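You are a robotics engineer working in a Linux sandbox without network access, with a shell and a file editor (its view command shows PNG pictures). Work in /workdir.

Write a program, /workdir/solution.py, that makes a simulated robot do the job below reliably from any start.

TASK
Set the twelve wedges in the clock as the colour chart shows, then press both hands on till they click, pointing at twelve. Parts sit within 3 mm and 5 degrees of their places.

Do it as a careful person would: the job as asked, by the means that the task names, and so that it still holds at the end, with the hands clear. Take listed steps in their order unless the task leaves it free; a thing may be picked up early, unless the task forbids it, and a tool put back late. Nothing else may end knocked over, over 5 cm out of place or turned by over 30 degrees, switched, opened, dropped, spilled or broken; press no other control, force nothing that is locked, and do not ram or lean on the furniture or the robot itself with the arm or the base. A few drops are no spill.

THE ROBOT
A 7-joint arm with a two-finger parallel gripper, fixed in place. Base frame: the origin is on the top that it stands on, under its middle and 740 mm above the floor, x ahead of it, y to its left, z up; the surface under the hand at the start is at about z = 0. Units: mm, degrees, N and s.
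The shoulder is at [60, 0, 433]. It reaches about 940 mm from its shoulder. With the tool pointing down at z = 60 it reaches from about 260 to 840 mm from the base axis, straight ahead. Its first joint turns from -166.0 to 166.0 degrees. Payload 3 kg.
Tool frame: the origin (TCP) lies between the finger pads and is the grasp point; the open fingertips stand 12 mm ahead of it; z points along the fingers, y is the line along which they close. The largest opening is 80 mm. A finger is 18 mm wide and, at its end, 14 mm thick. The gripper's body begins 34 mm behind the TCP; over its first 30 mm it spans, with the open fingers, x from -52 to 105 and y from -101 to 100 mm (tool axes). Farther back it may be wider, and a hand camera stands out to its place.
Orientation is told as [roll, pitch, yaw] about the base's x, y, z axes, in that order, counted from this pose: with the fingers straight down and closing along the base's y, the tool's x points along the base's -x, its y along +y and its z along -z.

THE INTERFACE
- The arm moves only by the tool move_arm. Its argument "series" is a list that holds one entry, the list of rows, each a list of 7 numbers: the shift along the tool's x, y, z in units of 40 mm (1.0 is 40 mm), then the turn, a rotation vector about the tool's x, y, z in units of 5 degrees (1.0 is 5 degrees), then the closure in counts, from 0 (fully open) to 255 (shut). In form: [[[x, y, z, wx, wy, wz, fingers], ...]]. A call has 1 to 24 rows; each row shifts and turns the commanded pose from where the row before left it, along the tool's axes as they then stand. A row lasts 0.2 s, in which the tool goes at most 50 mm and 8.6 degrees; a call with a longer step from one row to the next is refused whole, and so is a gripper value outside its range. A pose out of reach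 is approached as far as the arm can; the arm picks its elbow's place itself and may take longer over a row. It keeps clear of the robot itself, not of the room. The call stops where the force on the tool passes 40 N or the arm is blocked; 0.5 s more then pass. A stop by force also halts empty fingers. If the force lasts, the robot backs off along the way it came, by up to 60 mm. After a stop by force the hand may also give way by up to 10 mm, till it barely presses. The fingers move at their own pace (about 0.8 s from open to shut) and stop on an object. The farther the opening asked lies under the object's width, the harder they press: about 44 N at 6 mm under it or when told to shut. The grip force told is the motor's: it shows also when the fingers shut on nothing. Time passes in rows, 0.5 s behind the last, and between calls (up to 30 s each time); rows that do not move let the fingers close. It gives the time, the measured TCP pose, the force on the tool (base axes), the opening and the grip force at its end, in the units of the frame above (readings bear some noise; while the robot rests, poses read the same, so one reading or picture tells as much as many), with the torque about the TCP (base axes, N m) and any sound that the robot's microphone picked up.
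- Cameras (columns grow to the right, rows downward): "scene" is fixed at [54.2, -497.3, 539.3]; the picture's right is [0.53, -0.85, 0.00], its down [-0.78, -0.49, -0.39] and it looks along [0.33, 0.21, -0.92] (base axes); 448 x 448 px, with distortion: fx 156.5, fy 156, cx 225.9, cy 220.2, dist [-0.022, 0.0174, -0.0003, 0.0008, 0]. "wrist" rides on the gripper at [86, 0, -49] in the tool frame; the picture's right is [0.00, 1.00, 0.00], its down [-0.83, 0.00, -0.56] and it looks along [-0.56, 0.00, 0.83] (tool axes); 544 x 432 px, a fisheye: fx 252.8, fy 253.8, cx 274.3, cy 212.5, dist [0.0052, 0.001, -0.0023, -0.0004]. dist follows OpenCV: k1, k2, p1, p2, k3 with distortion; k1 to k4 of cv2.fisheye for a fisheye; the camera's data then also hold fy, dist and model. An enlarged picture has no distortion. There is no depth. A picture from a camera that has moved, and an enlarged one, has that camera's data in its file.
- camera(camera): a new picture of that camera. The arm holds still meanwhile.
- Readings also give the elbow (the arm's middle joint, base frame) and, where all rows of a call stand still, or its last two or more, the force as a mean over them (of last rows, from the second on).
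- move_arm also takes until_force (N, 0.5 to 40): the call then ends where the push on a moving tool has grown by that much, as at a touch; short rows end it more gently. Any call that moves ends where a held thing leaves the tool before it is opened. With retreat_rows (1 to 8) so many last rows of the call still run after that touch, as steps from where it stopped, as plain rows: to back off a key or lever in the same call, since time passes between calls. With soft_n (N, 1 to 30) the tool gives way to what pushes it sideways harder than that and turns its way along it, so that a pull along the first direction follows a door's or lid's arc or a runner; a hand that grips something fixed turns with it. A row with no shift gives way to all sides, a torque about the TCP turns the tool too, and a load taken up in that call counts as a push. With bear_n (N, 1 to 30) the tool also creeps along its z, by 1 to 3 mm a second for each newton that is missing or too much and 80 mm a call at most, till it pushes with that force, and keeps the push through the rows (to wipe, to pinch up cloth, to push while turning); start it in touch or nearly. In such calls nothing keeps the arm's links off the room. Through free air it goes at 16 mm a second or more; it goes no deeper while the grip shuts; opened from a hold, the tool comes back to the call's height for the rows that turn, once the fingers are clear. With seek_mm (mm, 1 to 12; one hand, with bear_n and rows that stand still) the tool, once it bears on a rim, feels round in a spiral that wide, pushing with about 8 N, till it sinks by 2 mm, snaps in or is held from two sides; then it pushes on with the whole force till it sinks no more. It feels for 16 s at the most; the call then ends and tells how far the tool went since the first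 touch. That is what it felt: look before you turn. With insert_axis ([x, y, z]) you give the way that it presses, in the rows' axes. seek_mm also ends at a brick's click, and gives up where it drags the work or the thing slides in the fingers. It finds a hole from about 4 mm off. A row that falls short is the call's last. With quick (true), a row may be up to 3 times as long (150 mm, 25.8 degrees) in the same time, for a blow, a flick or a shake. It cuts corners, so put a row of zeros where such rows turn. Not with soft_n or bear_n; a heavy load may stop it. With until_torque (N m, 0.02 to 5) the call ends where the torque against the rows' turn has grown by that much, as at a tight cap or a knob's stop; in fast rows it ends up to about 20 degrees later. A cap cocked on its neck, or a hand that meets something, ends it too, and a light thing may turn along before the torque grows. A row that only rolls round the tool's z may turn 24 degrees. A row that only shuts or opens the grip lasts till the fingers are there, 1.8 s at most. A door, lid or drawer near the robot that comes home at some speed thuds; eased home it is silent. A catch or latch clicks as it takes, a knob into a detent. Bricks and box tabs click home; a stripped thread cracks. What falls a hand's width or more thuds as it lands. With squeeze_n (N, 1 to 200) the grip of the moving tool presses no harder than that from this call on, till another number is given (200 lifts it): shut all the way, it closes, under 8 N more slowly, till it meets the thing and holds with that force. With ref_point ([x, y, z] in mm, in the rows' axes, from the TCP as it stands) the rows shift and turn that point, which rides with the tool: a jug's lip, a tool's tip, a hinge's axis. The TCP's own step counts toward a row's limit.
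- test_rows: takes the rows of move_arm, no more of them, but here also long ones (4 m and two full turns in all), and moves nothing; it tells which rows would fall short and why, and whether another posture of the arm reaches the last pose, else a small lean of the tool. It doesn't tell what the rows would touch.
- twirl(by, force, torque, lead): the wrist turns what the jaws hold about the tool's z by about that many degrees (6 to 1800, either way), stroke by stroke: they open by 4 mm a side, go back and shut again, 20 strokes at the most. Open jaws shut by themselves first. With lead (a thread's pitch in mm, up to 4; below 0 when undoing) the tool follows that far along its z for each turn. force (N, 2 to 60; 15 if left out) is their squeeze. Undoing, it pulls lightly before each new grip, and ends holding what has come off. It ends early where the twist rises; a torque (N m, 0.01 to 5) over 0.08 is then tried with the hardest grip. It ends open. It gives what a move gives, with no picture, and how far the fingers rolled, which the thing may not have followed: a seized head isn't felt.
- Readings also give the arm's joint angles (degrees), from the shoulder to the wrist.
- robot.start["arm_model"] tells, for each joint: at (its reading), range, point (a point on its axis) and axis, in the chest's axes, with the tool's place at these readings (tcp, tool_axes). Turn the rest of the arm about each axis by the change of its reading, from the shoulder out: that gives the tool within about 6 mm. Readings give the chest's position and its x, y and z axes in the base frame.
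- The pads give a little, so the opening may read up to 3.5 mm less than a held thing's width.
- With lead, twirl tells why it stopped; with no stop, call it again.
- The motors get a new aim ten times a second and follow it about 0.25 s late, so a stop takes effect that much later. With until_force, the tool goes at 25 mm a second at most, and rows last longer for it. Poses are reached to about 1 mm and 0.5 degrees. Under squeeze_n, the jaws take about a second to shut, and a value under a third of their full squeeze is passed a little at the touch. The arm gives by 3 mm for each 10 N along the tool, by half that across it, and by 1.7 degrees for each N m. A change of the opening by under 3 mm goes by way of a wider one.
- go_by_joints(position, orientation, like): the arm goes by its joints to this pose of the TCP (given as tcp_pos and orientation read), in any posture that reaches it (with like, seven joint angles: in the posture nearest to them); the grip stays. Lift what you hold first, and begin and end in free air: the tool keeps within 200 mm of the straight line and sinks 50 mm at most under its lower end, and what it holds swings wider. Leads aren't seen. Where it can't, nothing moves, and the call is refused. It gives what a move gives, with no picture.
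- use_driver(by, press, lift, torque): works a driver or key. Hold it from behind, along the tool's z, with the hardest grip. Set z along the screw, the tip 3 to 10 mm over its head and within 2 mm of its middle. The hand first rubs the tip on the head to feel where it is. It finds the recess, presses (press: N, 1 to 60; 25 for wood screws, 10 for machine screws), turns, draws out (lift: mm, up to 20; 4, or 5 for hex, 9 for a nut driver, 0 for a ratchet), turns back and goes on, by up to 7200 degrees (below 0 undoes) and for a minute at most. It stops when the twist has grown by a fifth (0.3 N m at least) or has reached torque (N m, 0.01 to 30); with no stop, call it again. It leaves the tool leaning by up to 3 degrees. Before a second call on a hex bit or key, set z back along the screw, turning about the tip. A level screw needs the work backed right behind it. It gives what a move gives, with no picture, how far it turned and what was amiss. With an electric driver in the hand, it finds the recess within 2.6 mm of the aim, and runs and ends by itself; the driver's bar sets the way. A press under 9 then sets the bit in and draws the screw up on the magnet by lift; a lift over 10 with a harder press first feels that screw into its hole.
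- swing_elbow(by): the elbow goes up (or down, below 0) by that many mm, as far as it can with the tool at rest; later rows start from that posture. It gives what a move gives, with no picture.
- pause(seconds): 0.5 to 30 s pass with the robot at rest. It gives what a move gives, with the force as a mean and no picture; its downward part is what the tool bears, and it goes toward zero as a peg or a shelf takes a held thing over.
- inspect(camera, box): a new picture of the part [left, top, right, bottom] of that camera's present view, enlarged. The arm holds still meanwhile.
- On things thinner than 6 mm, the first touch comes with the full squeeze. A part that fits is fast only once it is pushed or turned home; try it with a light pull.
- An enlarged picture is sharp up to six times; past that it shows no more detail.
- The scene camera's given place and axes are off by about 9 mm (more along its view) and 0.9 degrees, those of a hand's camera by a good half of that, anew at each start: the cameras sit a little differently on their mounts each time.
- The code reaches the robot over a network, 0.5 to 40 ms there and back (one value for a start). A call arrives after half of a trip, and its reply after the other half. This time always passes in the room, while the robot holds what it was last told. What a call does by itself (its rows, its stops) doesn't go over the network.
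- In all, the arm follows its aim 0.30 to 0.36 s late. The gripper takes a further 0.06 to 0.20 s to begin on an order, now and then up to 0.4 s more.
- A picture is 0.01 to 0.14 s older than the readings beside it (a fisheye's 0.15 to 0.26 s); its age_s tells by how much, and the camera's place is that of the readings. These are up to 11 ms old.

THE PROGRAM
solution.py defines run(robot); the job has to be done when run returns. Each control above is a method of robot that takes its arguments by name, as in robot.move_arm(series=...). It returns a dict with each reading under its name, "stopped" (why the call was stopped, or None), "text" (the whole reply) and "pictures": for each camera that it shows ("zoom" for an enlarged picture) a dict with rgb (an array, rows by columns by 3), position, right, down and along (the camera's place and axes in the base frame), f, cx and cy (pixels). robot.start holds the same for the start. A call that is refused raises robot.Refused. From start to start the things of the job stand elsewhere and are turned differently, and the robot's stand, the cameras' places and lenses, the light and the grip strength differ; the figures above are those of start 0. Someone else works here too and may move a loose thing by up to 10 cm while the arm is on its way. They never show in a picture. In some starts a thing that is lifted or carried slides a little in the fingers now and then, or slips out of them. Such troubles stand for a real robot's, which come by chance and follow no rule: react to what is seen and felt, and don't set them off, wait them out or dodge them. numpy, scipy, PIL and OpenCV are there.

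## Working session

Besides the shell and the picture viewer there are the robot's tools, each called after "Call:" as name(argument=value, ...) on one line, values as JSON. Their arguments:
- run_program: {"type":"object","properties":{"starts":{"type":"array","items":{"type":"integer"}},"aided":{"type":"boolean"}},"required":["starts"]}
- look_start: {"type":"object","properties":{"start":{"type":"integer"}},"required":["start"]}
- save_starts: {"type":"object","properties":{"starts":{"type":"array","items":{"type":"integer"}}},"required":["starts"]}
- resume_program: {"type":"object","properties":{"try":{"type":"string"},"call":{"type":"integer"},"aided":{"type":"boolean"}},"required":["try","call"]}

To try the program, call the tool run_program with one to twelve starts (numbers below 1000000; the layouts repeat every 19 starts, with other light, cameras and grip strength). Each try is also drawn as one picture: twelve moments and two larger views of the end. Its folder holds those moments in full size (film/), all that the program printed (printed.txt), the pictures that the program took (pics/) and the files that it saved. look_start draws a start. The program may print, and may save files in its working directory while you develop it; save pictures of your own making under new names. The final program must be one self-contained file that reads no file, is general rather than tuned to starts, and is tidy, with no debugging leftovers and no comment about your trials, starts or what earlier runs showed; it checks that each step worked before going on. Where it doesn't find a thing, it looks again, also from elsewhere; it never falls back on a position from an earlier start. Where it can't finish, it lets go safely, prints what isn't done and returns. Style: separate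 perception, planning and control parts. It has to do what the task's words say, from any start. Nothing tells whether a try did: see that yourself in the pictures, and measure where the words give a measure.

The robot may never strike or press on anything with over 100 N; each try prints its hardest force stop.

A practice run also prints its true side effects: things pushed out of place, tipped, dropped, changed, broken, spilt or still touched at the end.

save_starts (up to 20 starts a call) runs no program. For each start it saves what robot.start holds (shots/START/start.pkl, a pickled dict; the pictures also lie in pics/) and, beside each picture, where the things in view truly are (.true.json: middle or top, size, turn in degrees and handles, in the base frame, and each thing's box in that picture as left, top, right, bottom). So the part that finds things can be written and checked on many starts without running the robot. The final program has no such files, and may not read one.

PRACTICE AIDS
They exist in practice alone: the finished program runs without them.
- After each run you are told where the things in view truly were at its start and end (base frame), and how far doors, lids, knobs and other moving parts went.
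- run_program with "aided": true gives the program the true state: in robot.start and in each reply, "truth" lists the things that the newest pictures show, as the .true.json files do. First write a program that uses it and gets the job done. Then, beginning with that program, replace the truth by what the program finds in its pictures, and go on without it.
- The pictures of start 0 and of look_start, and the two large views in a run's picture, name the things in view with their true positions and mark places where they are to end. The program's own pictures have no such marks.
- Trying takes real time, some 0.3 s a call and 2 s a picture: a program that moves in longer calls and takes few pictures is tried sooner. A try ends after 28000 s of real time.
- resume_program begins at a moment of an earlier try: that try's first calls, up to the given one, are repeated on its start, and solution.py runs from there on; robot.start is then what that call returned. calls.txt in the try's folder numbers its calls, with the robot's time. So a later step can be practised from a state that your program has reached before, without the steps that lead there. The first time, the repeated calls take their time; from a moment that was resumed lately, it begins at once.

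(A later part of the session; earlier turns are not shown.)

```bash
cd /workdir && sed -n 1,400p src/40_control.py
```

```text
# ======================================================================================
# Control
# ======================================================================================

PART_NAMES = [f"wedge {hour}" for hour in HOURS] + [HOUR_HAND.name, MINUTE_HAND.name]

# How high over its seat a part is when it begins to enter the pocket or to go over the post.
ENTRY_HEIGHTS = {WEDGE: DIAL_FACE - POCKET_FLOOR, HOUR_HAND: SLEEVE_TOP - NUT_TOP, MINUTE_HAND: PIN_TOP - SLEEVE_TOP}

# The way on which a part feels for its opening: across the fingers' closing line and along it.
SWEEP = np.array([(0, 0), (0.6, 0), (1.2, 0)] + [(way * x, y) for way, y in ((-1, 0), (1, 0.6), (-1, -0.6), (1, -1.2), (-1, 1.2))
                                                 for x in np.arange(-1.8, 2.5, 0.6)])


class Stuck(Exception):
    """A step could not be carried out."""


class Slipped(Exception):
    """The held part has left the fingers."""


class Arm:
    """Moves the arm and the fingers, takes pictures, and keeps the latest readings."""

    def __init__(self, robot, camera):
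        self.robot, self.camera = robot, camera
        self.lens = robot.start["pictures"]["wrist"]
        self.held_gap, self.verdicts = None, {}
        self.note(robot.start)
        self.aim, self.closure = self.tool, self.closure_for(self.gap)

    def note(self, reply):
        axes = Rotation.from_euler("xyz", reply["orientation"], degrees=True).as_matrix() @ DOWN
        self.tool, self.gap = frame(axes, reply["tcp_pos"]), reply["finger_gap"]
        self.posture, self.text = np.array(reply["joint angles"]), reply["text"]
        if self.held_gap is not None and self.gap < self.held_gap / 2:
            self.held_gap, self.aim = None, self.tool
            raise Slipped()

    @staticmethod
    def closure_for(gap):
        return int(np.clip(round(255 * (1 - gap / WIDEST_GAP)), 0, 255))

    def row_from(self, start, end):
        twist = twist_of(inverse(start) @ end)
        return [*(twist[:3] / 40).tolist(), *(np.degrees(twist[3:]) / 5).tolist(), self.closure]

    def rows_through(self, poses, stride):
        rows, last = [], self.aim
        for pose in poses:
            twist = twist_of(inverse(last) @ pose)
            count = int(max(np.linalg.norm(twist[:3]) / stride, np.degrees(np.linalg.norm(twist[3:])) / min(stride, 6))) + 1
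            steps = [blend(last, pose, i / count) for i in range(count + 1)]
            rows += map(self.row_from, steps, steps[1:])
            last = pose
        return rows

    def glide(self, *poses, stride=25.0, touch=None):
        """Moves in straight lines through the poses. Returns whether it got there without being stopped."""
        rows, options = self.rows_through(poses, stride), {} if touch is None else {"until_force": touch}
        for first in range(0, len(rows), 24):
            reply = self.robot.move_arm(series=[rows[first:first + 24]], **options)
            self.note(reply)
            if reply["stopped"] or "out of reach" in reply["text"]:
                self.aim = self.tool
                return False
        self.aim = poses[-1]
        return True

    def steer(self, *poses, **options):
        """Like glide, but makes up for the offset that is now read between the tool and its aim."""
        offset = inverse(self.tool) @ self.aim
        return self.glide(*(pose @ offset for pose in poses), **options)

    def bear(self, force, shift=np.zeros(3), rows=3, **options):
        """Pushes straight down with that force while it shifts sideways."""
        into_tool = self.tool[:3, :3].T
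        row = [*(into_tool @ shift / 40 / rows).tolist(), 0, 0, 0, self.closure]
        self.note(self.robot.move_arm(series=[[row] * rows], bear_n=force, insert_axis=(into_tool @ -Z).tolist(), **options))
        self.aim = self.tool

    def can_glide(self, *poses):
        return "fall short" not in self.robot.test_rows(series=[self.rows_through(poses, 25.0)[:24]])["text"]

    def can_reach(self, tool):
        """Whether the arm has a posture for that pose in which it keeps clear of the robot itself."""
        key = tool.round(2).tobytes()
        if key not in self.verdicts:
            self.verdicts[key] = "no clear posture" not in self.robot.test_rows(series=[[self.row_from(self.aim, tool)]])["text"]
        return self.verdicts[key]

    def swing(self, tool, posture):
        """Goes to the pose by the joints. Returns whether it got there, or None if the robot refused."""
        orientation = Rotation.from_matrix(tool[:3, :3] @ DOWN).as_euler("xyz", degrees=True)
        try:
            reply = self.robot.go_by_joints(position=tool[:3, 3].tolist(), orientation=orientation.tolist(), like=posture.tolist())
        except self.robot.Refused:
            return None
        self.note(reply)
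        arrived = not reply["stopped"] and np.linalg.norm(self.tool[:3, 3] - tool[:3, 3]) < 8
        self.aim = tool if arrived else self.tool
        return arrived

    def open(self, gap=WIDEST_GAP):
        self.held_gap = None
        if self.closure != self.closure_for(gap):
            self.closure = self.closure_for(gap)
            self.glide(self.aim)

    def shut(self, width):
        """Shuts the fingers. Returns whether they hold something of about that width."""
        self.closure = 255
        self.glide(self.aim)
        self.held_gap = self.gap if -5.5 < self.gap - width < 3.5 else None
        return self.held_gap is not None

    def look(self, half=None, lower=0):
        """A wrist picture from rest: the whole view, or so many pixels round a point below its middle, enlarged."""
        self.note(self.robot.pause(seconds=0.8))
        if half is None:
            picture = self.robot.camera(camera="wrist")["pictures"]["wrist"]
        else:
            x, y, half = int(self.lens["cx"]), int(self.lens["cy"]) + lower, int(half)
            picture = self.robot.inspect(camera="wrist", box=[x - half, y - half, x + half, y + half])["pictures"]["zoom"]
        return View(picture, self.camera, robot_screens(self.tool, self.gap))

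    def look_at(self, target, radius):
        distance = np.linalg.norm(apply(self.tool, LENS) - target)
        return self.look(half=min(self.lens["f"] * np.arctan(radius / distance), 150))

    def look_at_fingers(self):
        return self.look(half=125, lower=45)


class Job:
    """The job's steps: map the table, find the parts, fit them one by one, and check the result."""
    ROUNDS_PER_PART = 10

    def __init__(self, robot):
        self.camera = Camera()
        self.arm = Arm(robot, self.camera)
        self.scene = Scene()
        self.planner = Planner(Kinematics(robot.start), self.scene, self.arm.can_reach)
        self.chart_colours, self.overviews = None, []
        self.held, self.grip, self.in_hand = None, None, None
        self.clicked, self.rounds = set(), Counter()

    # ---- Getting about

    def clouds(self):
        return hand_clouds(self.arm.gap, self.held and self.held.shape, self.in_hand)

    def travel(self, tool):
        """Goes to the pose by a clear path. Returns whether it got there."""
        for _ in range(3):
            if self.follow_path(tool):
                return True
            if not self.back_off():
                break
        self.planner.failures += [tool] * 2
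        return False

    def follow_path(self, tool):
        """Goes leg by leg, and plans anew where the arm has taken another posture than it was asked to."""
        for _ in range(3):
            stations = self.planner.path(self.arm.posture, tool, self.clouds())
            if stations is None:
                return False
            for pose, posture in stations:
                if not self.go_leg(pose, posture):
                    return False
                if pose is tool:
                    return True
                if np.abs(self.arm.posture - posture).max() > 20:
                    break
        return False

    def go_leg(self, tool, posture, halvings=3):
        """A leg that the robot refuses is halved, and a short rest of it is gone in a straight line."""
        arm = self.arm
        arrived = arm.swing(tool, posture)
        if arrived is not None:
            return arrived
        if is_near(arm.tool, tool, 70, 20):
            return arm.can_glide(tool) and arm.glide(tool, stride=10, touch=8)
        middle = (arm.posture + posture) / 2
        return (halvings > 0 and self.go_leg(self.planner.kinematics.tool_at(middle), middle, halvings - 1)
                and self.go_leg(tool, posture, halvings - 1))

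    def back_off(self):
        """Draws the hand a little way into freer air. Returns whether it moved."""
        arm = self.arm
        return any(arm.can_glide(goal) and arm.glide(goal, touch=8)
                   for goal in self.planner.ways_out(arm.posture, arm.tool, self.clouds()))

    # ---- Looking

    def views_of(self, target, radius, distance, wishes):
        tools = self.planner.views_of(target, distance, wishes, self.clouds())
        tools.sort(key=lambda tool: self.planner.postures([tool])[0][0, 6])
        if tools and self.arm.posture[6] > self.planner.postures(tools)[0][:, 6].mean():
            tools.reverse()
        return [self.arm.look_at(target, radius) for tool in tools if self.travel(tool)]

    def overview(self, bearings, lean=8):
        """Whole pictures from high above the table, at these bearings round the robot."""
        views = []
        for bearing in sorted(bearings, reverse=bool(self.arm.posture[0] > np.mean(bearings))):
            above = turn(Z, bearing) @ (350 * X) + self.planner.kinematics.shoulder * [1, 1, 0] + 480 * Z
            if self.travel(frame(turn(Z, bearing) @ turn(Y, lean) @ DOWN, above)):
                views.append(self.arm.look())
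        return views

    def map_table(self):
        """Finds the table, the chart and the dial, tunes the camera on the dial and reads the chart."""
        scene, views = self.scene, []
        x, y, z = self.arm.tool[:3, 3]
        inward = min(1, 390 / np.hypot(x, y))
        self.arm.glide(shifted(self.arm.tool, 25 * Z), frame(self.arm.tool[:3, :3], (x * inward, y * inward, max(z + 25, 340))))
        for bearings in ((-90, -45, 0, 45, 90), (-112, -68, -22, 22, 68, 112)):
            views += self.overview(bearings)
            balance_on_table(views, self.camera)
            scene.table = find_table(views)
            scene.chart = None if scene.table is None else find_chart(views, scene.table, 0.3)
            scene.dial = None if scene.chart is None else find_dial(views, scene.chart_solids())
            if scene.dial is not None:
                break
        else:
            raise Stuck("the chart and the dial were not both found")
        self.tune_camera()
        scene.table = find_table(views)
        self.study_chart(views)
        return self.map_things(views)

    def study_chart(self, views):
        """Measures the chart and reads its colours: in these pictures, or else in new ones from before it."""
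        scene = self.scene
        x, y, _ = scene.chart[:3, 3] - self.planner.kinematics.shoulder
        for bearings in ((), (-15, 15), (-35, 0, 35)):
            views = self.overview(np.degrees(np.arctan2(y, x)) + bearings, lean=0) if bearings else views
            chart = find_chart(views, scene.table, 0.65) if views else None
            if chart is not None:
                scene.chart, self.chart_colours = chart, read_chart(views, chart)
            if self.chart_colours is not None:
                return
        raise Stuck("the chart could not be read")

    def tune_camera(self):
        scene, views = self.scene, []
        middle = apply(scene.dial, DIAL_FACE * Z)
        for turned in (0, 30):
            views += self.views_of(middle, 160, 400, [(turned, 0)])
            views += self.views_of(middle, 150, 240, [(turned - 80, 34), (turned, 34), (turned + 80, 34)])
            rough = find_dial(views, scene.chart_solids(), around=middle)
            fit = calibrate_on_dial(views, self.camera, scene.dial if rough is None else rough)
            if fit.score > 0.75 and len(views) > 2:
                scene.dial = turned_to_twelve(views, fit.pose)
                return
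            self.camera.mount, self.camera.lens = np.eye(4), np.zeros(3)
        raise Stuck("the dial could not be measured")

    def map_things(self, views):
        """Maps the boards and the clutter, and returns the spots where parts may lie."""
        scene, self.overviews = self.scene, views
        screens = scene.chart_solids() + scene.dial_solids()
        scene.boards = find_boards(views, scene.table, screens)
        scene.clutter, spots = find_clutter_and_spots(views, scene.table, screens)
        return spots

    def examine(self, target, radius=160, turned=0):
        """Looks at a place from three sides, and brings all that is known about it up to date."""
        scene = self.scene
        views = self.views_of(np.r_[target[:2], 20], radius, 300, [(turned - 70, 32), (turned + 70, 32), (turned, 0)])
        if len(views) < 2:
            return
        if not self.follow_dial(views):
            self.find_dial_again()
        for part in scene.loose + scene.fitted:
            if shown_twice(views, part.shape, part.pose, scene.large_solids()):
                self.measure_again(part, views)
        sure = [part for part in scene.loose if part.score >= SURE]
        doubtful = [part for part in scene.loose if part.score < SURE]
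        scene.loose = sure + find_parts(views, scene.dial, scene.large_solids(), sure + scene.fitted, doubtful)
        for part in scene.loose + scene.fitted:
            if part.shape is WEDGE:
                earlier = self.overviews if part.colour_costs is None else []
                weigh_colours(views + earlier, part, scene.screens_for(part), self.chart_colours)
        self.sort_out()

    def measure_again(self, part, views):
        """Sharpens a part's pose, or forgets the part if the pictures show that it is not there."""
        fit = fit_resting(views, part.shape, part.pose, self.scene.dial, self.scene.screens_for(part))
        if fit.count > 25 and fit.score > 0.65:
            part.pose, part.score = fit.pose, max(fit.score, SURE if part.score >= SURE else 0)
            self.scene.enter(part)
        elif fit.count > 25:
            self.scene.forget(part)

    def follow_dial(self, views):
        """Measures the dial anew if the pictures show it. Returns False if it is not where it was."""
        scene = self.scene
        screens = scene.large_solids() + [solid for part in scene.loose for solid in part.solids]
        if self.held:
            screens += [solid.placed(self.arm.tool @ self.in_hand).grown(1) for solid in self.held.shape.solids]
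        fit = fit_dial(views, scene.dial, scene.fitted, screens)
        if fit.score < 0.7 and fit.count > 20:
            fit = max(fit, fit_dial(views, scene.dial, scene.fitted, screens, (8, 6, 4, 2.5, 1.5, 1, 0.6)), key=lambda f: f.score)
        if fit.score > 0.6 and fit.count > 20:
            scene.move_dial(frame(fit.pose[:3, :3], (*fit.pose[:2, 3], scene.dial[2, 3])))
        return fit.score > 0.6 or fit.count <= 20

    def find_dial_again(self):
        scene = self.scene
        for turned in (0, 40):
            middle = apply(scene.dial, DIAL_FACE * Z)
            views = self.views_of(middle, 260, 400, [(turned, 0), (turned + 90, 12)])
            rough = find_dial(views, scene.chart_solids(), around=middle) if views else None
            if rough is not None:
                fit = fit_dial(views, turned_to_twelve(views, rough), scene.fitted, (), (6, 4, 2.5, 1.5, 1, 0.6))
                if fit.score > 0.6:
                    return scene.move_dial(frame(fit.pose[:3, :3], (*fit.pose[:2, 3], scene.dial[2, 3])))
        raise Stuck("the dial was not found again")

    def sort_out(self):
        """Gives each wedge the hour that has its colour on the chart, and keeps the likeliest of each hand."""
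        scene = self.scene
        parts, names = scene.fitted + sorted(scene.loose, key=lambda part: -part.score), set()
        wedges = [part for part in parts if part.shape is WEDGE]
        for wedge, hour in zip(wedges, match_colours(wedges)):
            wedge.hour = hour
        for part in parts:
            if part.name in PART_NAMES and part.name not in names:
                names.add(part.name)
                scene.enter(part)
            else:
                scene.forget(part)

    def all_found(self, least_score=0.0):
        return sum(part.score >= least_score for part in self.scene.loose + self.scene.fitted) == len(PART_NAMES)

    def visit(self, spots, turned=0):
        """Examines the spots that no known part accounts for, a group at a time, until all parts are found."""
        checked = []
        while not self.all_found(SURE):
            known = [part.middle[:2] for part in self.scene.loose + self.scene.fitted]
            spots = [spot for spot in spots if all(np.linalg.norm(spot[:2] - other) > 32 for other in known)]
            if not spots:
                doubtful = [part.middle for part in self.scene.loose
                            if part.score < SURE and all(np.linalg.norm(part.middle - place) > 40 for place in checked)]
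                if not doubtful:
                    return
                checked.append(doubtful[0])
                self.examine(doubtful[0], 110, turned - 25)
                continue
            group = [spots[0]]
            for spot in sorted(spots[1:], key=lambda spot: np.linalg.norm(spot - spots[0])):
                if cv2.minEnclosingCircle(np.float32(group + [spot])[:, :2].copy())[1] < 100:
                    group.append(spot)
            middle, radius = cv2.minEnclosingCircle(np.float32(group)[:, :2].copy())
            self.examine(np.array(middle), max(radius + 60, 110), turned)
            spots = [spot for spot in spots if not any(spot is member for member in group)]

    def search(self):
        """Looks again at the doubtful parts, and all over the table for those that are not known."""
        self.visit([])
        for turned, bearings in ((35, (-90, -45, 0, 45, 90)), (-35, (-112, -68, -22, 22, 68, 112))):
            if self.all_found():
                return
            views = self.overview(bearings, lean=12)
            chart = find_chart(views, self.scene.table, 0.65)
            self.scene.chart = self.scene.chart if chart is None else chart
            if not self.follow_dial(views):
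                self.find_dial_again()
            self.visit(self.map_things(views) + [apply(self.scene.dial, 14 * Z + offset) for offset in (60 * X, -60 * X)], turned)

    def look_for_lost(self, place):
        self.examine(place, 190)
        if not self.all_found():
            self.examine(place, 260, turned=35)
        self.search()

    # ---- Handling

    def still_there(self, part):
        """Checks from just above a part that it lies where it was seen, and sharpens its pose."""
        view, scene = self.arm.look_at_fingers(), self.scene
        fit = fit_resting([view], part.shape, part.pose, scene.dial, scene.screens_for(part), play=0.7)
        if fit.count < 10:
            return True
        if fit.score > 0.55:
            part.pose = fit.pose
        return fit.score > 0.55

    def pick_up(self, part, pick):
        """Takes the part. Returns whether it is in the fingers; if not, its place has been looked at again."""
        arm = self.arm
        arm.open(max(pick.opening, arm.gap))
        if not self.travel(pick.before):
```

```bash
cd /workdir && sed -n 400,665p src/40_control.py
```

```text
        if not self.travel(pick.before):
            return False
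        if self.still_there(part):
            tool = pick.grip.tool_on(part)
            arm.open(pick.opening)
            arm.glide(shifted(tool, pick.before[:3, 3] - pick.tool[:3, 3]), tool, stride=5, touch=5)
            if np.linalg.norm(arm.tool[:3, 3] - tool[:3, 3]) < 2.5 and arm.shut(pick.grip.width):
                self.held, self.grip, self.in_hand = part, pick.grip, pose_in_fingers(part, pick.grip, arm.tool)
                self.scene.forget(part)
                self.clicked.discard(part.name)
                arm.glide(shifted(arm.aim, 0.2 * pick.lift), shifted(arm.aim, pick.lift), stride=12)
                return True
            self.planner.failures.append(pick.before)
            arm.open(pick.opening)
            arm.glide(pick.before, stride=12)
        arm.open()
        self.look_for_lost(part.middle)
        return False

    def drag(self, part, drag):
        """Draws the part along under a fingertip, and looks where it has got to."""
        arm, skim = self.arm, self.planner.SKIM * Z
        arm.open()
        if not self.travel(drag.before):
            return
        if not arm.can_glide(drag.tool, shifted(drag.tool, -skim)):
            self.planner.failures += [drag.before] * 2
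            return
        if self.still_there(part):
            self.planner.failures.append(drag.before)
            arm.glide(drag.tool, shifted(drag.tool, -2 * skim), stride=3, touch=3)
            if is_near(arm.tool, shifted(drag.tool, -skim), 4, 5):
                arm.bear(3)
                for shift in np.diff(np.linspace(0 * Z, drag.shift, 2 + int(np.linalg.norm(drag.shift) / 50)), axis=0):
                    arm.bear(3, shift, rows=20)
            raised = shifted(arm.tool, skim)
            arm.glide(raised, shifted(raised, (drag.before - drag.tool)[:3, 3]), stride=10)
        self.look_for_lost(part.middle)

    def measure_held(self, view):
        fit = fit_held(view, self.held.shape, self.arm.tool, self.in_hand, self.grip.skew)
        if fit.score > 0.5:
            self.in_hand = fit.pose
        return fit.score > 0.5

    def let_go(self, put):
        """Opens the fingers and draws them straight up."""
        part, self.held = self.held, None
        part.pose = self.arm.tool @ self.in_hand
        self.arm.open(put.opening)
        self.arm.glide(shifted(self.arm.aim, 8 * Z), shifted(self.arm.aim, self.planner.HOVER * Z), stride=8)
        return part

    def lay_down(self):
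        """Lays the held part on a free spot and looks how it has come to lie."""
        arm = self.arm
        self.measure_held(arm.look_at_fingers())
        for _ in range(4):
            put = self.planner.plan_laying(self.held, self.in_hand, arm.gap + 0.7, arm.tool[:3, 3])
            if put and self.travel(put.above):
                break
        else:
            raise Stuck(f"no place was found to lay the {self.held.name} down")
        arm.glide(shifted(put.tool, -4 * Z), stride=4, touch=3)
        part = self.let_go(put)
        part.pose = upright_form(part.shape, settled_on(part.shape, part.pose))
        self.scene.loose.append(part)
        self.look_for_lost(part.middle)

    def plan_seating(self):
        part = self.held
        goals = [self.scene.seat(part) @ symmetry for symmetry in part.shape.symmetries]
        goal = min(goals, key=lambda goal: lean_of(goal @ inverse(self.in_hand)))
        return self.planner.put_at(part, goal, self.in_hand, self.arm.gap + 0.7, leeway=1.2)

    def height_over(self, put):
        return self.arm.tool[2, 3] - put.tool[2, 3]

    def lower_into(self, put, entry):
        """Comes down in stages, each setting right what the readings show, until it touches."""
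        arm = self.arm
        for height in (entry + 7, entry + 2):
            midway = (self.height_over(put) + height) / 2
            if not arm.steer(shifted(put.tool, midway * Z), shifted(put.tool, height * Z), stride=4, touch=4):
                return
        arm.steer(shifted(put.tool, (entry + 1.2) * Z), shifted(put.tool, -3 * Z), stride=1.5, touch=4)

    def feel_for_opening(self, put):
        """Slides the held part about its place under a light push until it sinks. Returns whether it did."""
        arm = self.arm
        arm.bear(2)
        along = arm.tool[:3, 1] * [1, 1, 0]
        axes, rim = np.array([np.cross(along, Z), along]), arm.tool[2, 3]
        lowest = rim
        for step in np.diff(np.r_[[axes @ (arm.tool - put.tool)[:3, 3]], SWEEP], axis=0):
            arm.bear(2, step @ axes)
            while arm.tool[2, 3] < lowest - 0.5:
                lowest = arm.tool[2, 3]
                arm.bear(3.5, rows=5, soft_n=1)
                if arm.tool[2, 3] < rim - 2.5:
                    return True
        return False

    def press_home(self, put, force):
        """Pushes on straight down. Returns whether a click was heard."""
        self.arm.glide(shifted(self.arm.aim, -(max(self.height_over(put), 0) + 3 + 0.3 * force) * Z), stride=1.0, touch=force)
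        return heard_click(self.arm.text)

    def seat_held(self):
        """Fits the held part to the dial; where that fails, lays it down."""
        misses = 0
        for _ in range(6):
            put = self.plan_seating()
            if put is None or misses == 2:
                break
            if not (self.is_over(put) or self.travel(put.above)):
                break
            view = self.arm.look_at_fingers()
            if not self.measure_held(view):
                break
            if not self.follow_dial([view]):
                self.find_dial_again()
                continue
            put = self.plan_seating()
            if put is not None and self.is_over(put):
                if self.insert(put):
                    return self.check_seated(self.let_go(put))
                misses += 1
        self.lay_down()

    def insert(self, put):
        """Lowers the held part into its place. Returns whether it is home; if not, it has been raised again."""
        entry = ENTRY_HEIGHTS[self.held.shape]
        self.lower_into(put, entry)
        early = self.height_over(put) - entry
        if early < -2.5 and self.settle(put):
            return True
        if -5 < early < 4 and self.feel_for_opening(put) and self.settle(put):
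            return True
        self.arm.glide(shifted(self.arm.tool, (self.planner.HOVER - self.height_over(put)) * Z), stride=10)
        if -4 < early < 6:
            self.correct_depth(early)
        return False

    def correct_depth(self, early):
        """A touch that came early means that the held part is lower than it looked, along the line of sight."""
        sight = unit(apply(self.in_hand, self.held.shape.middle) - LENS)
        self.in_hand = shifted(self.in_hand, sight * early / max(-self.arm.tool[2, :3] @ sight, 0.5))

    def is_over(self, put):
        return is_near(put.above, self.arm.tool, 12, 12)

    def settle(self, put):
        """Pushes a part that has entered the rest of the way. Returns whether it is home."""
        if self.held.shape is WEDGE:
            if self.height_over(put) > 0.7:
                self.arm.bear(4, rows=8, soft_n=1)
            return self.height_over(put) < 2.5
        clicked = heard_click(self.arm.text)
        for force in (6, 10, 16, 24):
            if not clicked and -3 < self.height_over(put) < (10 if force < 12 else 5):
                clicked = self.press_home(put, force)
        if clicked:
            self.clicked.add(self.held.name)
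        return clicked or -3 < self.height_over(put) < 1.2

    def check_seated(self, part):
        """Looks from above whether the part that was just let go sits in its place."""
        scene = self.scene
        scene.loose.append(part)
        view = self.arm.look_at_fingers()
        self.follow_dial([view])
        stiffness = springs((2, 2, 0.3), (0.5, 0.5, 5))
        fit = fit_part([view], part.shape, scene.seat(part), (2, 1.2, 0.7), stiffness, scene.screens_for(part))
        part.pose = fit.pose
        scene.enter(part)
        if fit.score < 0.6 or part not in scene.fitted:
            self.look_for_lost(part.middle)

    # ---- The job

    def fit_all(self, shape):
        """Fits the loose parts of one kind, as far as that can be done. A part that gives trouble waits its turn."""
        while True:
            parts = [part for part in self.scene.loose if part.shape is shape and self.rounds[part.name] < self.ROUNDS_PER_PART]
            parts.sort(key=lambda part: (self.rounds[part.name] // 4, -self.planner.urgency(part), part.hour))
            step = self.planner.next_step(parts)
            if step is None:
                return
            part = step.part
            self.rounds[(step.for_sake_of or part).name] += 1
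            try:
                if isinstance(step.move, Drag):
                    self.drag(part, step.move)
                elif self.pick_up(part, step.move):
                    self.seat_held() if step.to_seat else self.lay_down()
            except Slipped:
                print(f"The {part.name} slipped out of the fingers.")
                self.held, place = None, self.arm.tool[:3, 3]
                self.back_off()
                self.arm.open()
                self.look_for_lost(place)

    def is_done(self, shape):
        return sum(part.shape is shape for part in self.scene.fitted) == (12 if shape is WEDGE else 1)

    def fit_and_check(self, *shapes):
        """Fits these kinds in their order, each only once the one before is done, and then looks the dial over."""
        for _ in range(4):
            self.search()
            for shape in shapes:
                self.fit_all(shape)
                if not self.is_done(shape):
                    break
            self.arm.open()
            self.examine(self.scene.dial[:3, 3], 150)
            if all(map(self.is_done, shapes)):
                return True
        return False

    def work(self):
        self.visit(self.map_table())
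        if self.fit_and_check(WEDGE):
            self.fit_and_check(WEDGE, HOUR_HAND, MINUTE_HAND)

    def finish(self):
        """Lets go of anything still held where it cannot fall, and takes the hand clear."""
        arm = self.arm
        if arm.held_gap is not None:
            arm.glide(shifted(arm.tool, -arm.tool[2, 3] * Z), stride=5, touch=3)
            self.held = None
            arm.open(arm.gap + 8)
        if arm.tool[2, 3] < 150:
            self.back_off()
        arm.open()

    def report(self):
        fitted = {part.name: self.scene.misfit(part) for part in self.scene.fitted}
        astray = [name for name in PART_NAMES if name not in fitted]
        undone = [", ".join(astray) + " not in place"] if astray else []
        undone += [f"{part.name} not heard to click" for part in self.scene.fitted
                   if part.shape is not WEDGE and part.name not in self.clicked]
        if undone:
            print("Not done: " + "; ".join(undone) + ".")
        else:
            distance, degrees = np.max(list(fitted.values()), axis=0)
            print(f"Done: all parts sit within {distance:.1f} mm and {degrees:.1f} degrees of their places; both hands clicked.")


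def heard_click(text):
    return any(line.startswith("heard") and ("snap" in line or "click" in line) for line in text.splitlines())


def run(robot):
    job = Job(robot)
    try:
        job.work()
    except (Stuck, robot.Refused) as reason:
        print(f"Stopped early: {reason}.")
    with contextlib.suppress(Slipped, robot.Refused):
        job.finish()
    job.report()
```

```bash
cd /workdir && sed -n 1,400p src/30_planning.py
```

```text
# ======================================================================================
# Planning
# ======================================================================================

class Kinematics:
    """The arm's joints, from the model that the robot gives. Works on many postures at once."""

    def __init__(self, start):
        model, chest = start["arm_model"], np.array(start["chest position"])
        self.rest, self.limits = np.array(model["at"]), np.array(model["range"])
        self.points, self.axes = np.array(model["point"]) + chest, unit(np.array(model["axis"]))
        self.tool = frame(Rotation.from_matrix(np.transpose(model["tool_axes"])).as_matrix(), model["tcp"] + chest)
        self.shoulder = self.points[0]

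    def forward(self, postures):
        """The tool's poses, and each joint's point and axis."""
        chain, points, axes = np.tile(np.eye(4), (len(postures), 1, 1)), [], []
        for point, axis, angles in zip(self.points, self.axes, (postures - self.rest).T):
            points.append(chain[:, :3, :3] @ point + chain[:, :3, 3])
            axes.append(chain[:, :3, :3] @ axis)
            joint = np.tile(np.eye(4), (len(postures), 1, 1))
            joint[:, :3, :3] = Rotation.from_rotvec(angles[:, None] * axis, degrees=True).as_matrix()
            joint[:, :3, 3] = point - joint[:, :3, :3] @ point
            chain = chain @ joint
        return chain @ self.tool, np.stack(points, axis=1), np.stack(axes, axis=1)

    def tool_at(self, posture):
        return self.forward(posture[None])[0][0]

    def reach(self, tools):
        """Postures with the elbow up that reach the poses, close to the base with the wrist turned over; else NaN."""
        tools = np.asarray(tools)
        wrists = tools[:, :3, 3] - 200 * tools[:, :3, 2] - self.shoulder
        bearing = np.degrees(np.arctan2(wrists[:, 1], wrists[:, 0]))
        heading = np.degrees(np.arctan2(-tools[:, 1, 0] - tools[:, 0, 1], tools[:, 1, 1] - tools[:, 0, 0]))
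        postures, wanted = np.full((len(tools), 7), np.nan), np.full(len(tools), True)
        for seed in ([0.0, 10, 0, 125, 0, 45, 0], [0.0, 20, 0, 160, 130, 15, 0], [0.0, 20, 0, 160, -130, 15, 0]):
            seeds = np.tile(seed, (len(tools), 1))
            seeds[:, 0], seeds[:, 6] = bearing, (bearing - heading - seed[4] + 225) % 360 - 225
            if wanted.any():
                postures[wanted] = self.solve(tools[wanted], seeds[wanted])
            wanted = np.isnan(postures[:, 0]) & (np.linalg.norm(wrists[:, :2], axis=1) < 300)
        return postures

    def solve(self, tools, seeds):
        """The postures next to the seeds that reach the poses; rows of NaN where none does."""
        tools, postures = np.asarray(tools), np.array(seeds, float)
        freedom, busy = np.array([1, 1, 0.15, 1, 0.6, 1, 1]), np.arange(len(tools))
        for _ in range(60):
            reached, points, axes = self.forward(postures[busy])
            turns = Rotation.from_matrix(tools[busy, :3, :3] @ reached[:, :3, :3].transpose(0, 2, 1)).as_rotvec()
            errors = np.c_[tools[busy, :3, 3] - reached[:, :3, 3], 300 * turns]
            slopes = np.concatenate([np.cross(axes, reached[:, None, :3, 3] - points), 300 * axes], axis=2)
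            slopes *= freedom[:, None]
            pulls = np.linalg.solve(slopes.transpose(0, 2, 1) @ slopes + 100 * np.eye(6), errors[..., None])
            steps = np.degrees(freedom * (slopes @ pulls)[..., 0])
            steps *= np.minimum(1, 15 / (np.abs(steps).max(axis=1, keepdims=True) + 1e-9))
            postures[busy] = np.clip(postures[busy] + steps, self.limits[:, 0] + 3, self.limits[:, 1] - 3)
            busy = busy[np.linalg.norm(errors, axis=1) > 0.5]
            if not len(busy):
                break
        postures[busy] = np.nan
        return postures

    def strain(self, postures):
        """A cost for postures near a joint's end, with a straight wrist or elbow, or with a twisted arm."""
        room = np.minimum(postures - self.limits[:, 0], self.limits[:, 1] - postures)
        return (np.maximum(12 - room, 0).sum(axis=1) + 0.8 * np.maximum(15 - np.abs(postures[:, 5]), 0)
                + 0.6 * np.maximum(50 - postures[:, 3], 0) + 0.05 * np.abs(postures[:, [2, 4]]).sum(axis=1))


@lru_cache(maxsize=None)
def body_skin():
    return np.concatenate([solid.skin(5.0) for solid in GRIPPER_BODY])


@lru_cache(maxsize=None)
def finger_skin():
    return np.concatenate([solid.skin(2.5) for solid in finger_solids(1.0)])


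@lru_cache(maxsize=None)
def part_skin(shape):
    return np.concatenate([solid.skin(4.0) for solid in shape.solids])


class Cloud:
    """Points on something that rides with the tool, gathered in small balls for quick tests."""
    BALL = 26.0

    def __init__(self, points, caution=0.0):
        self.points, self.caution = points, caution
        cells, owner = np.unique(np.floor(points / 30), axis=0, return_inverse=True)
        self.middles, self.owner = (cells + 0.5) * 30, owner.ravel()


@lru_cache(maxsize=None)
def gripper_clouds(gap):
    fingers = finger_skin().copy()
    fingers[:, 1] += np.sign(fingers[:, 1]) * (gap - 1) / 2
    return body_cloud(), Cloud(fingers)


@lru_cache(maxsize=None)
def body_cloud():
    return Cloud(body_skin(), caution=2.0)


def hand_clouds(gap, shape=None, in_hand=None):
    """The gripper at that opening, with the part that it holds."""
    held = () if shape is None else (Cloud(apply(in_hand, part_skin(shape))),)
    return gripper_clouds(round(gap)) + held


class Obstacles:
    """Solids, each already grown by the margin to be kept from it."""

    def __init__(self, solids):
        self.solids = solids
        self.planes = np.concatenate([solid.planes for solid in solids])
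        self.firsts = np.cumsum([0] + [len(solid.planes) for solid in solids[:-1]])

    def distances(self, points):
        return np.maximum.reduceat(self.planes[:, :3] @ points.T + self.planes[:, 3:], self.firsts, axis=0)

    def clearance(self, clouds, tools, enough=10.0, too_little=0.0):
        """The least room left round the clouds at any of the tool's poses, exact between the two bounds."""
        for tool, cloud in itertools.product(tools, clouds):
            near = self.distances(apply(tool, cloud.middles)) < enough + cloud.caution + cloud.BALL
            for index in np.flatnonzero(near.any(axis=1)):
                points = apply(tool, cloud.points[near[index][cloud.owner]])
                enough = min(enough, self.solids[index].distance(points).min() - cloud.caution)
            if enough < too_little:
                break
        return enough


@dataclass
class Scene:
    """All that is known of the room."""
    table: np.ndarray = None
    chart: np.ndarray = None
    dial: np.ndarray = None
    boards: list = field(default_factory=list)
    clutter: list = field(default_factory=list)
    loose: list = field(default_factory=list)
    fitted: list = field(default_factory=list)

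    def seat(self, part):
        if part.shape is WEDGE:
            return self.dial @ pocket_seat(part.hour)
        return self.dial @ frame(origin=(NUT_TOP if part.shape is HOUR_HAND else SLEEVE_TOP) * Z)

    def move_dial(self, dial):
        self.dial = dial
        for part in self.fitted:
            part.pose = dial @ part.on_dial

    def misfit(self, part):
        """How far (mm) and by how many degrees the part is from its seat."""
        error = inverse(self.seat(part)) @ upright_form(part.shape, part.pose)
        return np.linalg.norm(error[:3, 3]), np.linalg.norm(rotation_vector(error[:3, :3]))

    def forget(self, part):
        self.loose = [other for other in self.loose if other is not part]
        self.fitted = [other for other in self.fitted if other is not part]

    def enter(self, part):
        """Files a part whose pose has just been measured as fitted or as loose."""
        self.forget(part)
        distance, degrees = self.misfit(part)
        if (part.hour or part.shape is not WEDGE) and distance < 2.5 and degrees < 4.5:
            part.on_dial = inverse(self.dial) @ part.pose
            self.fitted.append(part)
        else:
            self.loose.append(part)

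    def large_solids(self):
        return self.chart_solids() + self.clutter

    def chart_solids(self):
        return [] if self.chart is None else [CHART_BODY.placed(self.chart)]

    def dial_solids(self, without=None):
        """The dial with its post, unless the part that is left out is a hand that covers the post."""
        if self.dial is None:
            return []
        post = DIAL_POST.placed(self.dial)
        is_covered = without in self.loose and post.distance(without.middle[None])[0] < 0
        return [DIAL_BODY.placed(self.dial)] + ([] if is_covered else [post])

    def part_solids(self, without=None):
        return [solid for part in self.loose + self.fitted if part is not without for solid in part.solids]

    def screens_for(self, part):
        """What may hide the part from the camera."""
        return self.large_solids() + self.part_solids(without=part) + [DIAL_BODY.placed(self.dial).grown(-0.8)]

    def tall_solids(self):
        """What the arm's links could meet. Any far edge of the table may be a wall, with things hung on it higher up."""
        solids = [POLE.grown(60), Solid([], np.array([[0, 0, 1, -1.5]]))] + [solid.grown(10) for solid in self.chart_solids()]
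        for edge in [] if self.table is None else Solid.prism(self.table, -1, 1).planes:
            if edge[3] < -480:
                solids += [Solid([], -edge[None]).grown(8), Solid([], np.array([-edge, [0, 0, -1, 305]])).grown(35)]
        return solids

    def obstacles(self, without=None, berth=32):
        """What the hand could meet. Save in straight moves, the robot itself keeps a wide berth round its column."""
        solids = self.tall_solids() + self.clutter + [PLATE.grown(3), PEDESTAL.grown(3), COLUMN.grown(berth)]
        solids += [solid.grown(1) for solid in self.boards + self.dial_solids(without) + self.part_solids(without)]
        return Obstacles(solids)

    def floor_at(self, point):
        on_board = any(board.distance(np.array([[*point[:2], 0]]))[0] < 0 for board in self.boards)
        return BOARD_HEIGHT if on_board else 0.0


@dataclass
class Grip:
    """Where the tool is in a part's frame, how wide the part is there, how poor a hold it is and how squarely it holds.

    The tool may come `askew` to the part, which then squares up as the fingers shut.
    """
    tool: np.ndarray
    width: float
    cost: float
    skew: float
    askew: np.ndarray = field(default_factory=frame)

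    def tool_on(self, part):
        return part.pose @ self.tool @ self.askew

    def eased(self, shape, amounts):
        """This grip, moved along the tool's x and z and turned about its three axes, each by a share of what is safe."""
        x, z, *turns = amounts * ([5, 1.5, 15, 8, 10] if shape is WEDGE else [5, 1.5, 18, 8, 12])
        pivot = frame(origin=apply(inverse(self.tool), shape.middle))
        square = pivot @ frame(turn(Y, turns[1]), (x, 0, z)) @ inverse(pivot)
        askew = pivot @ frame(turn(X, turns[0]) @ turn(Z, turns[2])) @ inverse(pivot)
        skew = max(self.skew, np.hypot(turns[0], turns[2]) / 3)
        return Grip(self.tool @ square, self.width, self.cost + 10 * amounts @ amounts, skew, askew)


def grips_about(middle, closing, width, cost, skew, setbacks):
    """Grips that close along one axis, come from every side of it, and stop their tips short of the middle."""
    start = Z if abs(closing[2]) < 0.5 else Y
    for side, angle, setback in itertools.product((1, -1), np.arange(0, 360, 7.5), setbacks):
        ahead = turn(closing, angle) @ start
        axes = np.c_[np.cross(side * closing, ahead), side * closing, ahead]
        yield Grip(frame(axes, middle - (FINGERTIP + setback) * ahead), width, cost + 1.5 * (setback - setbacks[0]), skew)


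def hub_grips(shape):
    """Grips that have a good length of a hand's hub between the pads and shut without brushing its blade."""
    blade = shape.solids[1].skin(2.0)
    sweep = Obstacles([Solid(np.r_[shut.corners, wide.corners])
                       for shut, wide in zip(finger_solids(2 * HUB_RADIUS), finger_solids(2 * HUB_RADIUS + 20))])
    axis = np.outer(np.arange(0.5, HUB_HEIGHT), Z)
    for angle, higher in itertools.product(range(-75, 91, 15), (0, 5)):
        cost = 0.1 * abs(angle) + 2 * higher
        for grip in grips_about(shape.middle + higher * Z, turn(Z, angle) @ Y, 2 * HUB_RADIUS, cost, 1.0, (-3.3, -0.5)):
            between_pads = (np.abs(apply(inverse(grip.tool), axis)[:, ::2]) < (9, FINGERTIP)).all(axis=1)
            if between_pads.sum() >= 6 and sweep.distances(apply(inverse(grip.tool), blade)).min() > 2.2:
                yield grip


@lru_cache(maxsize=None)
def grips_for(shape):
    """A hand is held by its hub; a wedge by its ends, else by its top and bottom or by its slanting sides."""
    if shape is not WEDGE:
        return list(hub_grips(shape))
    grips = list(grips_about(shape.middle, X, WEDGE_LENGTH, 0, 0.15, (-1, 1, 3, 5)))
    for along in (0, -7, 7):
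        for grip in grips_about(along * X, Y, 0, 30 + 0.5 * abs(along), 2.0, (-1, 1, 3, 5)):
            pad = apply(grip.tool, [(x, 0, z) for x in (-9, 9) for z in np.linspace(-12, 12, 25)])
            farthest = pad[np.abs(pad[:, 2]) < WEDGE_HEIGHT / 2, 0].max(initial=along)
            grip.width = np.interp(farthest, WEDGE_FACE[:2, 0], (WEDGE_NARROW, WEDGE_WIDE))
            grips.append(grip)
    return grips + list(grips_about(shape.middle, Z, WEDGE_HEIGHT, 20, 0.15, (-3, 0, 4, 8)))


def pose_in_fingers(part, grip, tool):
    """Where a part ends up when the fingers shut on it: they centre and square it along their closing line."""
    planned = inverse(grip.tool)
    pivot = frame(origin=apply(planned, part.shape.middle))
    error = twist_of(inverse(pivot) @ inverse(tool) @ part.pose @ grip.tool @ pivot)
    return pivot @ nudge(error * [1, 0, 1, 0, 1, 0]) @ inverse(pivot) @ planned


def settled_on(shape, pose):
    """How a part that is let go in that pose comes to lie."""
    flat = levelled(shape, pose)[0]
    return shifted(flat, (apply(pose, shape.corners)[:, 2].min() - apply(flat, shape.corners)[:, 2].min()) * Z)


def lean_of(tool):
    """How far the tool leans from pointing straight down."""
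    return angle_between(tool[:3, 2], -Z)


def line_of(tool, offset, spacing=10.0):
    count = int(np.linalg.norm(offset) / spacing) + 2
    return [shifted(tool, share * offset) for share in np.linspace(0, 1, count)]


@dataclass
class Pick:
    """The hand comes from `before` to `tool` with that opening, shuts, and takes the part away by `lift`."""
    grip: Grip
    tool: np.ndarray
    before: np.ndarray
    opening: float
    lift: np.ndarray
    cost: float


@dataclass
class Put:
    """The hand comes down from `above` to `tool`, lets go with that opening and goes back up."""
    tool: np.ndarray
    above: np.ndarray
    opening: float
    cost: float


@dataclass
class Drag:
    """The open hand comes from `before` to `tool`, a fingertip just over a part, presses and draws it along by `shift`."""
    tool: np.ndarray
    before: np.ndarray
    shift: np.ndarray


@dataclass
class Step:
    """A part to drag or to pick, and whether it goes to its seat or is only shifted to a freer spot."""
    part: Part
    move: Pick | Drag
    to_seat: bool
    cost: float
    for_sake_of: Part = None


class Planner:
    """Finds views, grips and paths that the arm can reach without touching anything."""
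    APPROACH, LIFT, HOVER, SKIM = 55.0, 65.0, 40.0, 5.0
    EASY = 28.0  # the cost up to which a grip counts as a plain one

    def __init__(self, kinematics, scene, can_reach):
        self.kinematics, self.scene, self.can_reach = kinematics, scene, can_reach
        self.failures, self.bare_seatings, self.hemmed_in = [], {}, set()

    def postures(self, tools):
        """For each pose a posture whose links keep clear of the room (else NaN), and its cost."""
        postures = self.kinematics.reach(tools)
        postures[self.link_clearance(np.nan_to_num(postures)) < 0] = np.nan
        return postures, np.nan_to_num(self.kinematics.strain(postures), nan=np.inf)

    def link_clearance(self, postures):
        joints = self.kinematics.forward(postures)[1]
        links = np.stack([joints[:, a] + share * (joints[:, b] - joints[:, a])
                          for a, b in ((3, 4), (5, 6)) for share in np.linspace(0, 1, 5)], axis=1)
        distances = Obstacles(self.scene.tall_solids()).distances(links.reshape(-1, 3))
        return distances.min(axis=0).reshape(len(postures), -1).min(axis=1) - 62

    def follows(self, first, *later):
        """Whether the arm gets from the first pose, unless that has failed twice, to the later ones without a jump."""
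        start = self.postures([first])[0]
        if np.isnan(start).any() or sum(is_near(first, failure, 9, 5) for failure in self.failures) >= 2:
            return False
        ends = self.kinematics.solve(later, np.repeat(start, len(later), axis=0))
        return bool(np.abs(ends - start).max() < 50 and self.link_clearance(ends).min() > 0)

    def is_allowed(self, *tools):
        """Close by its stand the robot has the last word on where its hand may go."""
        return all(Obstacles(STAND).clearance(hand_clouds(WIDEST_GAP), [tool], 25) >= 25 or self.can_reach(tool) for tool in tools)

    # ---- Views

    def views_of(self, target, distance, wishes, clouds, earlier=()):
        """For each wish (bearing from the robot's side, slant), a pose that shows the target from a new side."""
        bearing = np.degrees(np.arctan2(target[1], target[0] - self.kinematics.shoulder[0]))
        options = np.array(list(itertools.product(range(-165, 181, 15), (0, 12, 24, 34, 46), (1, 1.25, 1.6))))
        tools = []
        for heading, slant, farther in options:
            axes = turn(Z, bearing + heading) @ turn(Y, 34 - slant) @ DOWN
            tools.append(frame(axes, target - axes @ (LENS + LENS_AXIS * distance * farther)))
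        strain = self.postures(tools)[1]
        rays = np.array([tool[:3, :3] @ LENS_AXIS for tool in tools])
        obstacles, chosen, used = self.scene.obstacles(), [], list(earlier)
        for heading, slant in wishes:
            wanted = turn(Z, bearing + heading) @ turn(Y, -slant) @ -Z
            costs = (strain + np.degrees(np.arccos(np.clip(rays @ wanted, -1, 1))) + 35 * (options[:, 2] - 1)
                     + 0.05 * np.abs(options[:, 0] - heading))
            for ray in used:
                costs = costs + 2 * np.maximum(32 - np.degrees(np.arccos(np.clip(rays @ ray, -1, 1))), 0)
            for index in np.argsort(costs)[:np.isfinite(costs).sum()]:
                if self.sees(tools[index], target) and obstacles.clearance(clouds, [tools[index]], 30) > 25:
                    chosen.append(tools[index])
                    used.append(rays[index])
```

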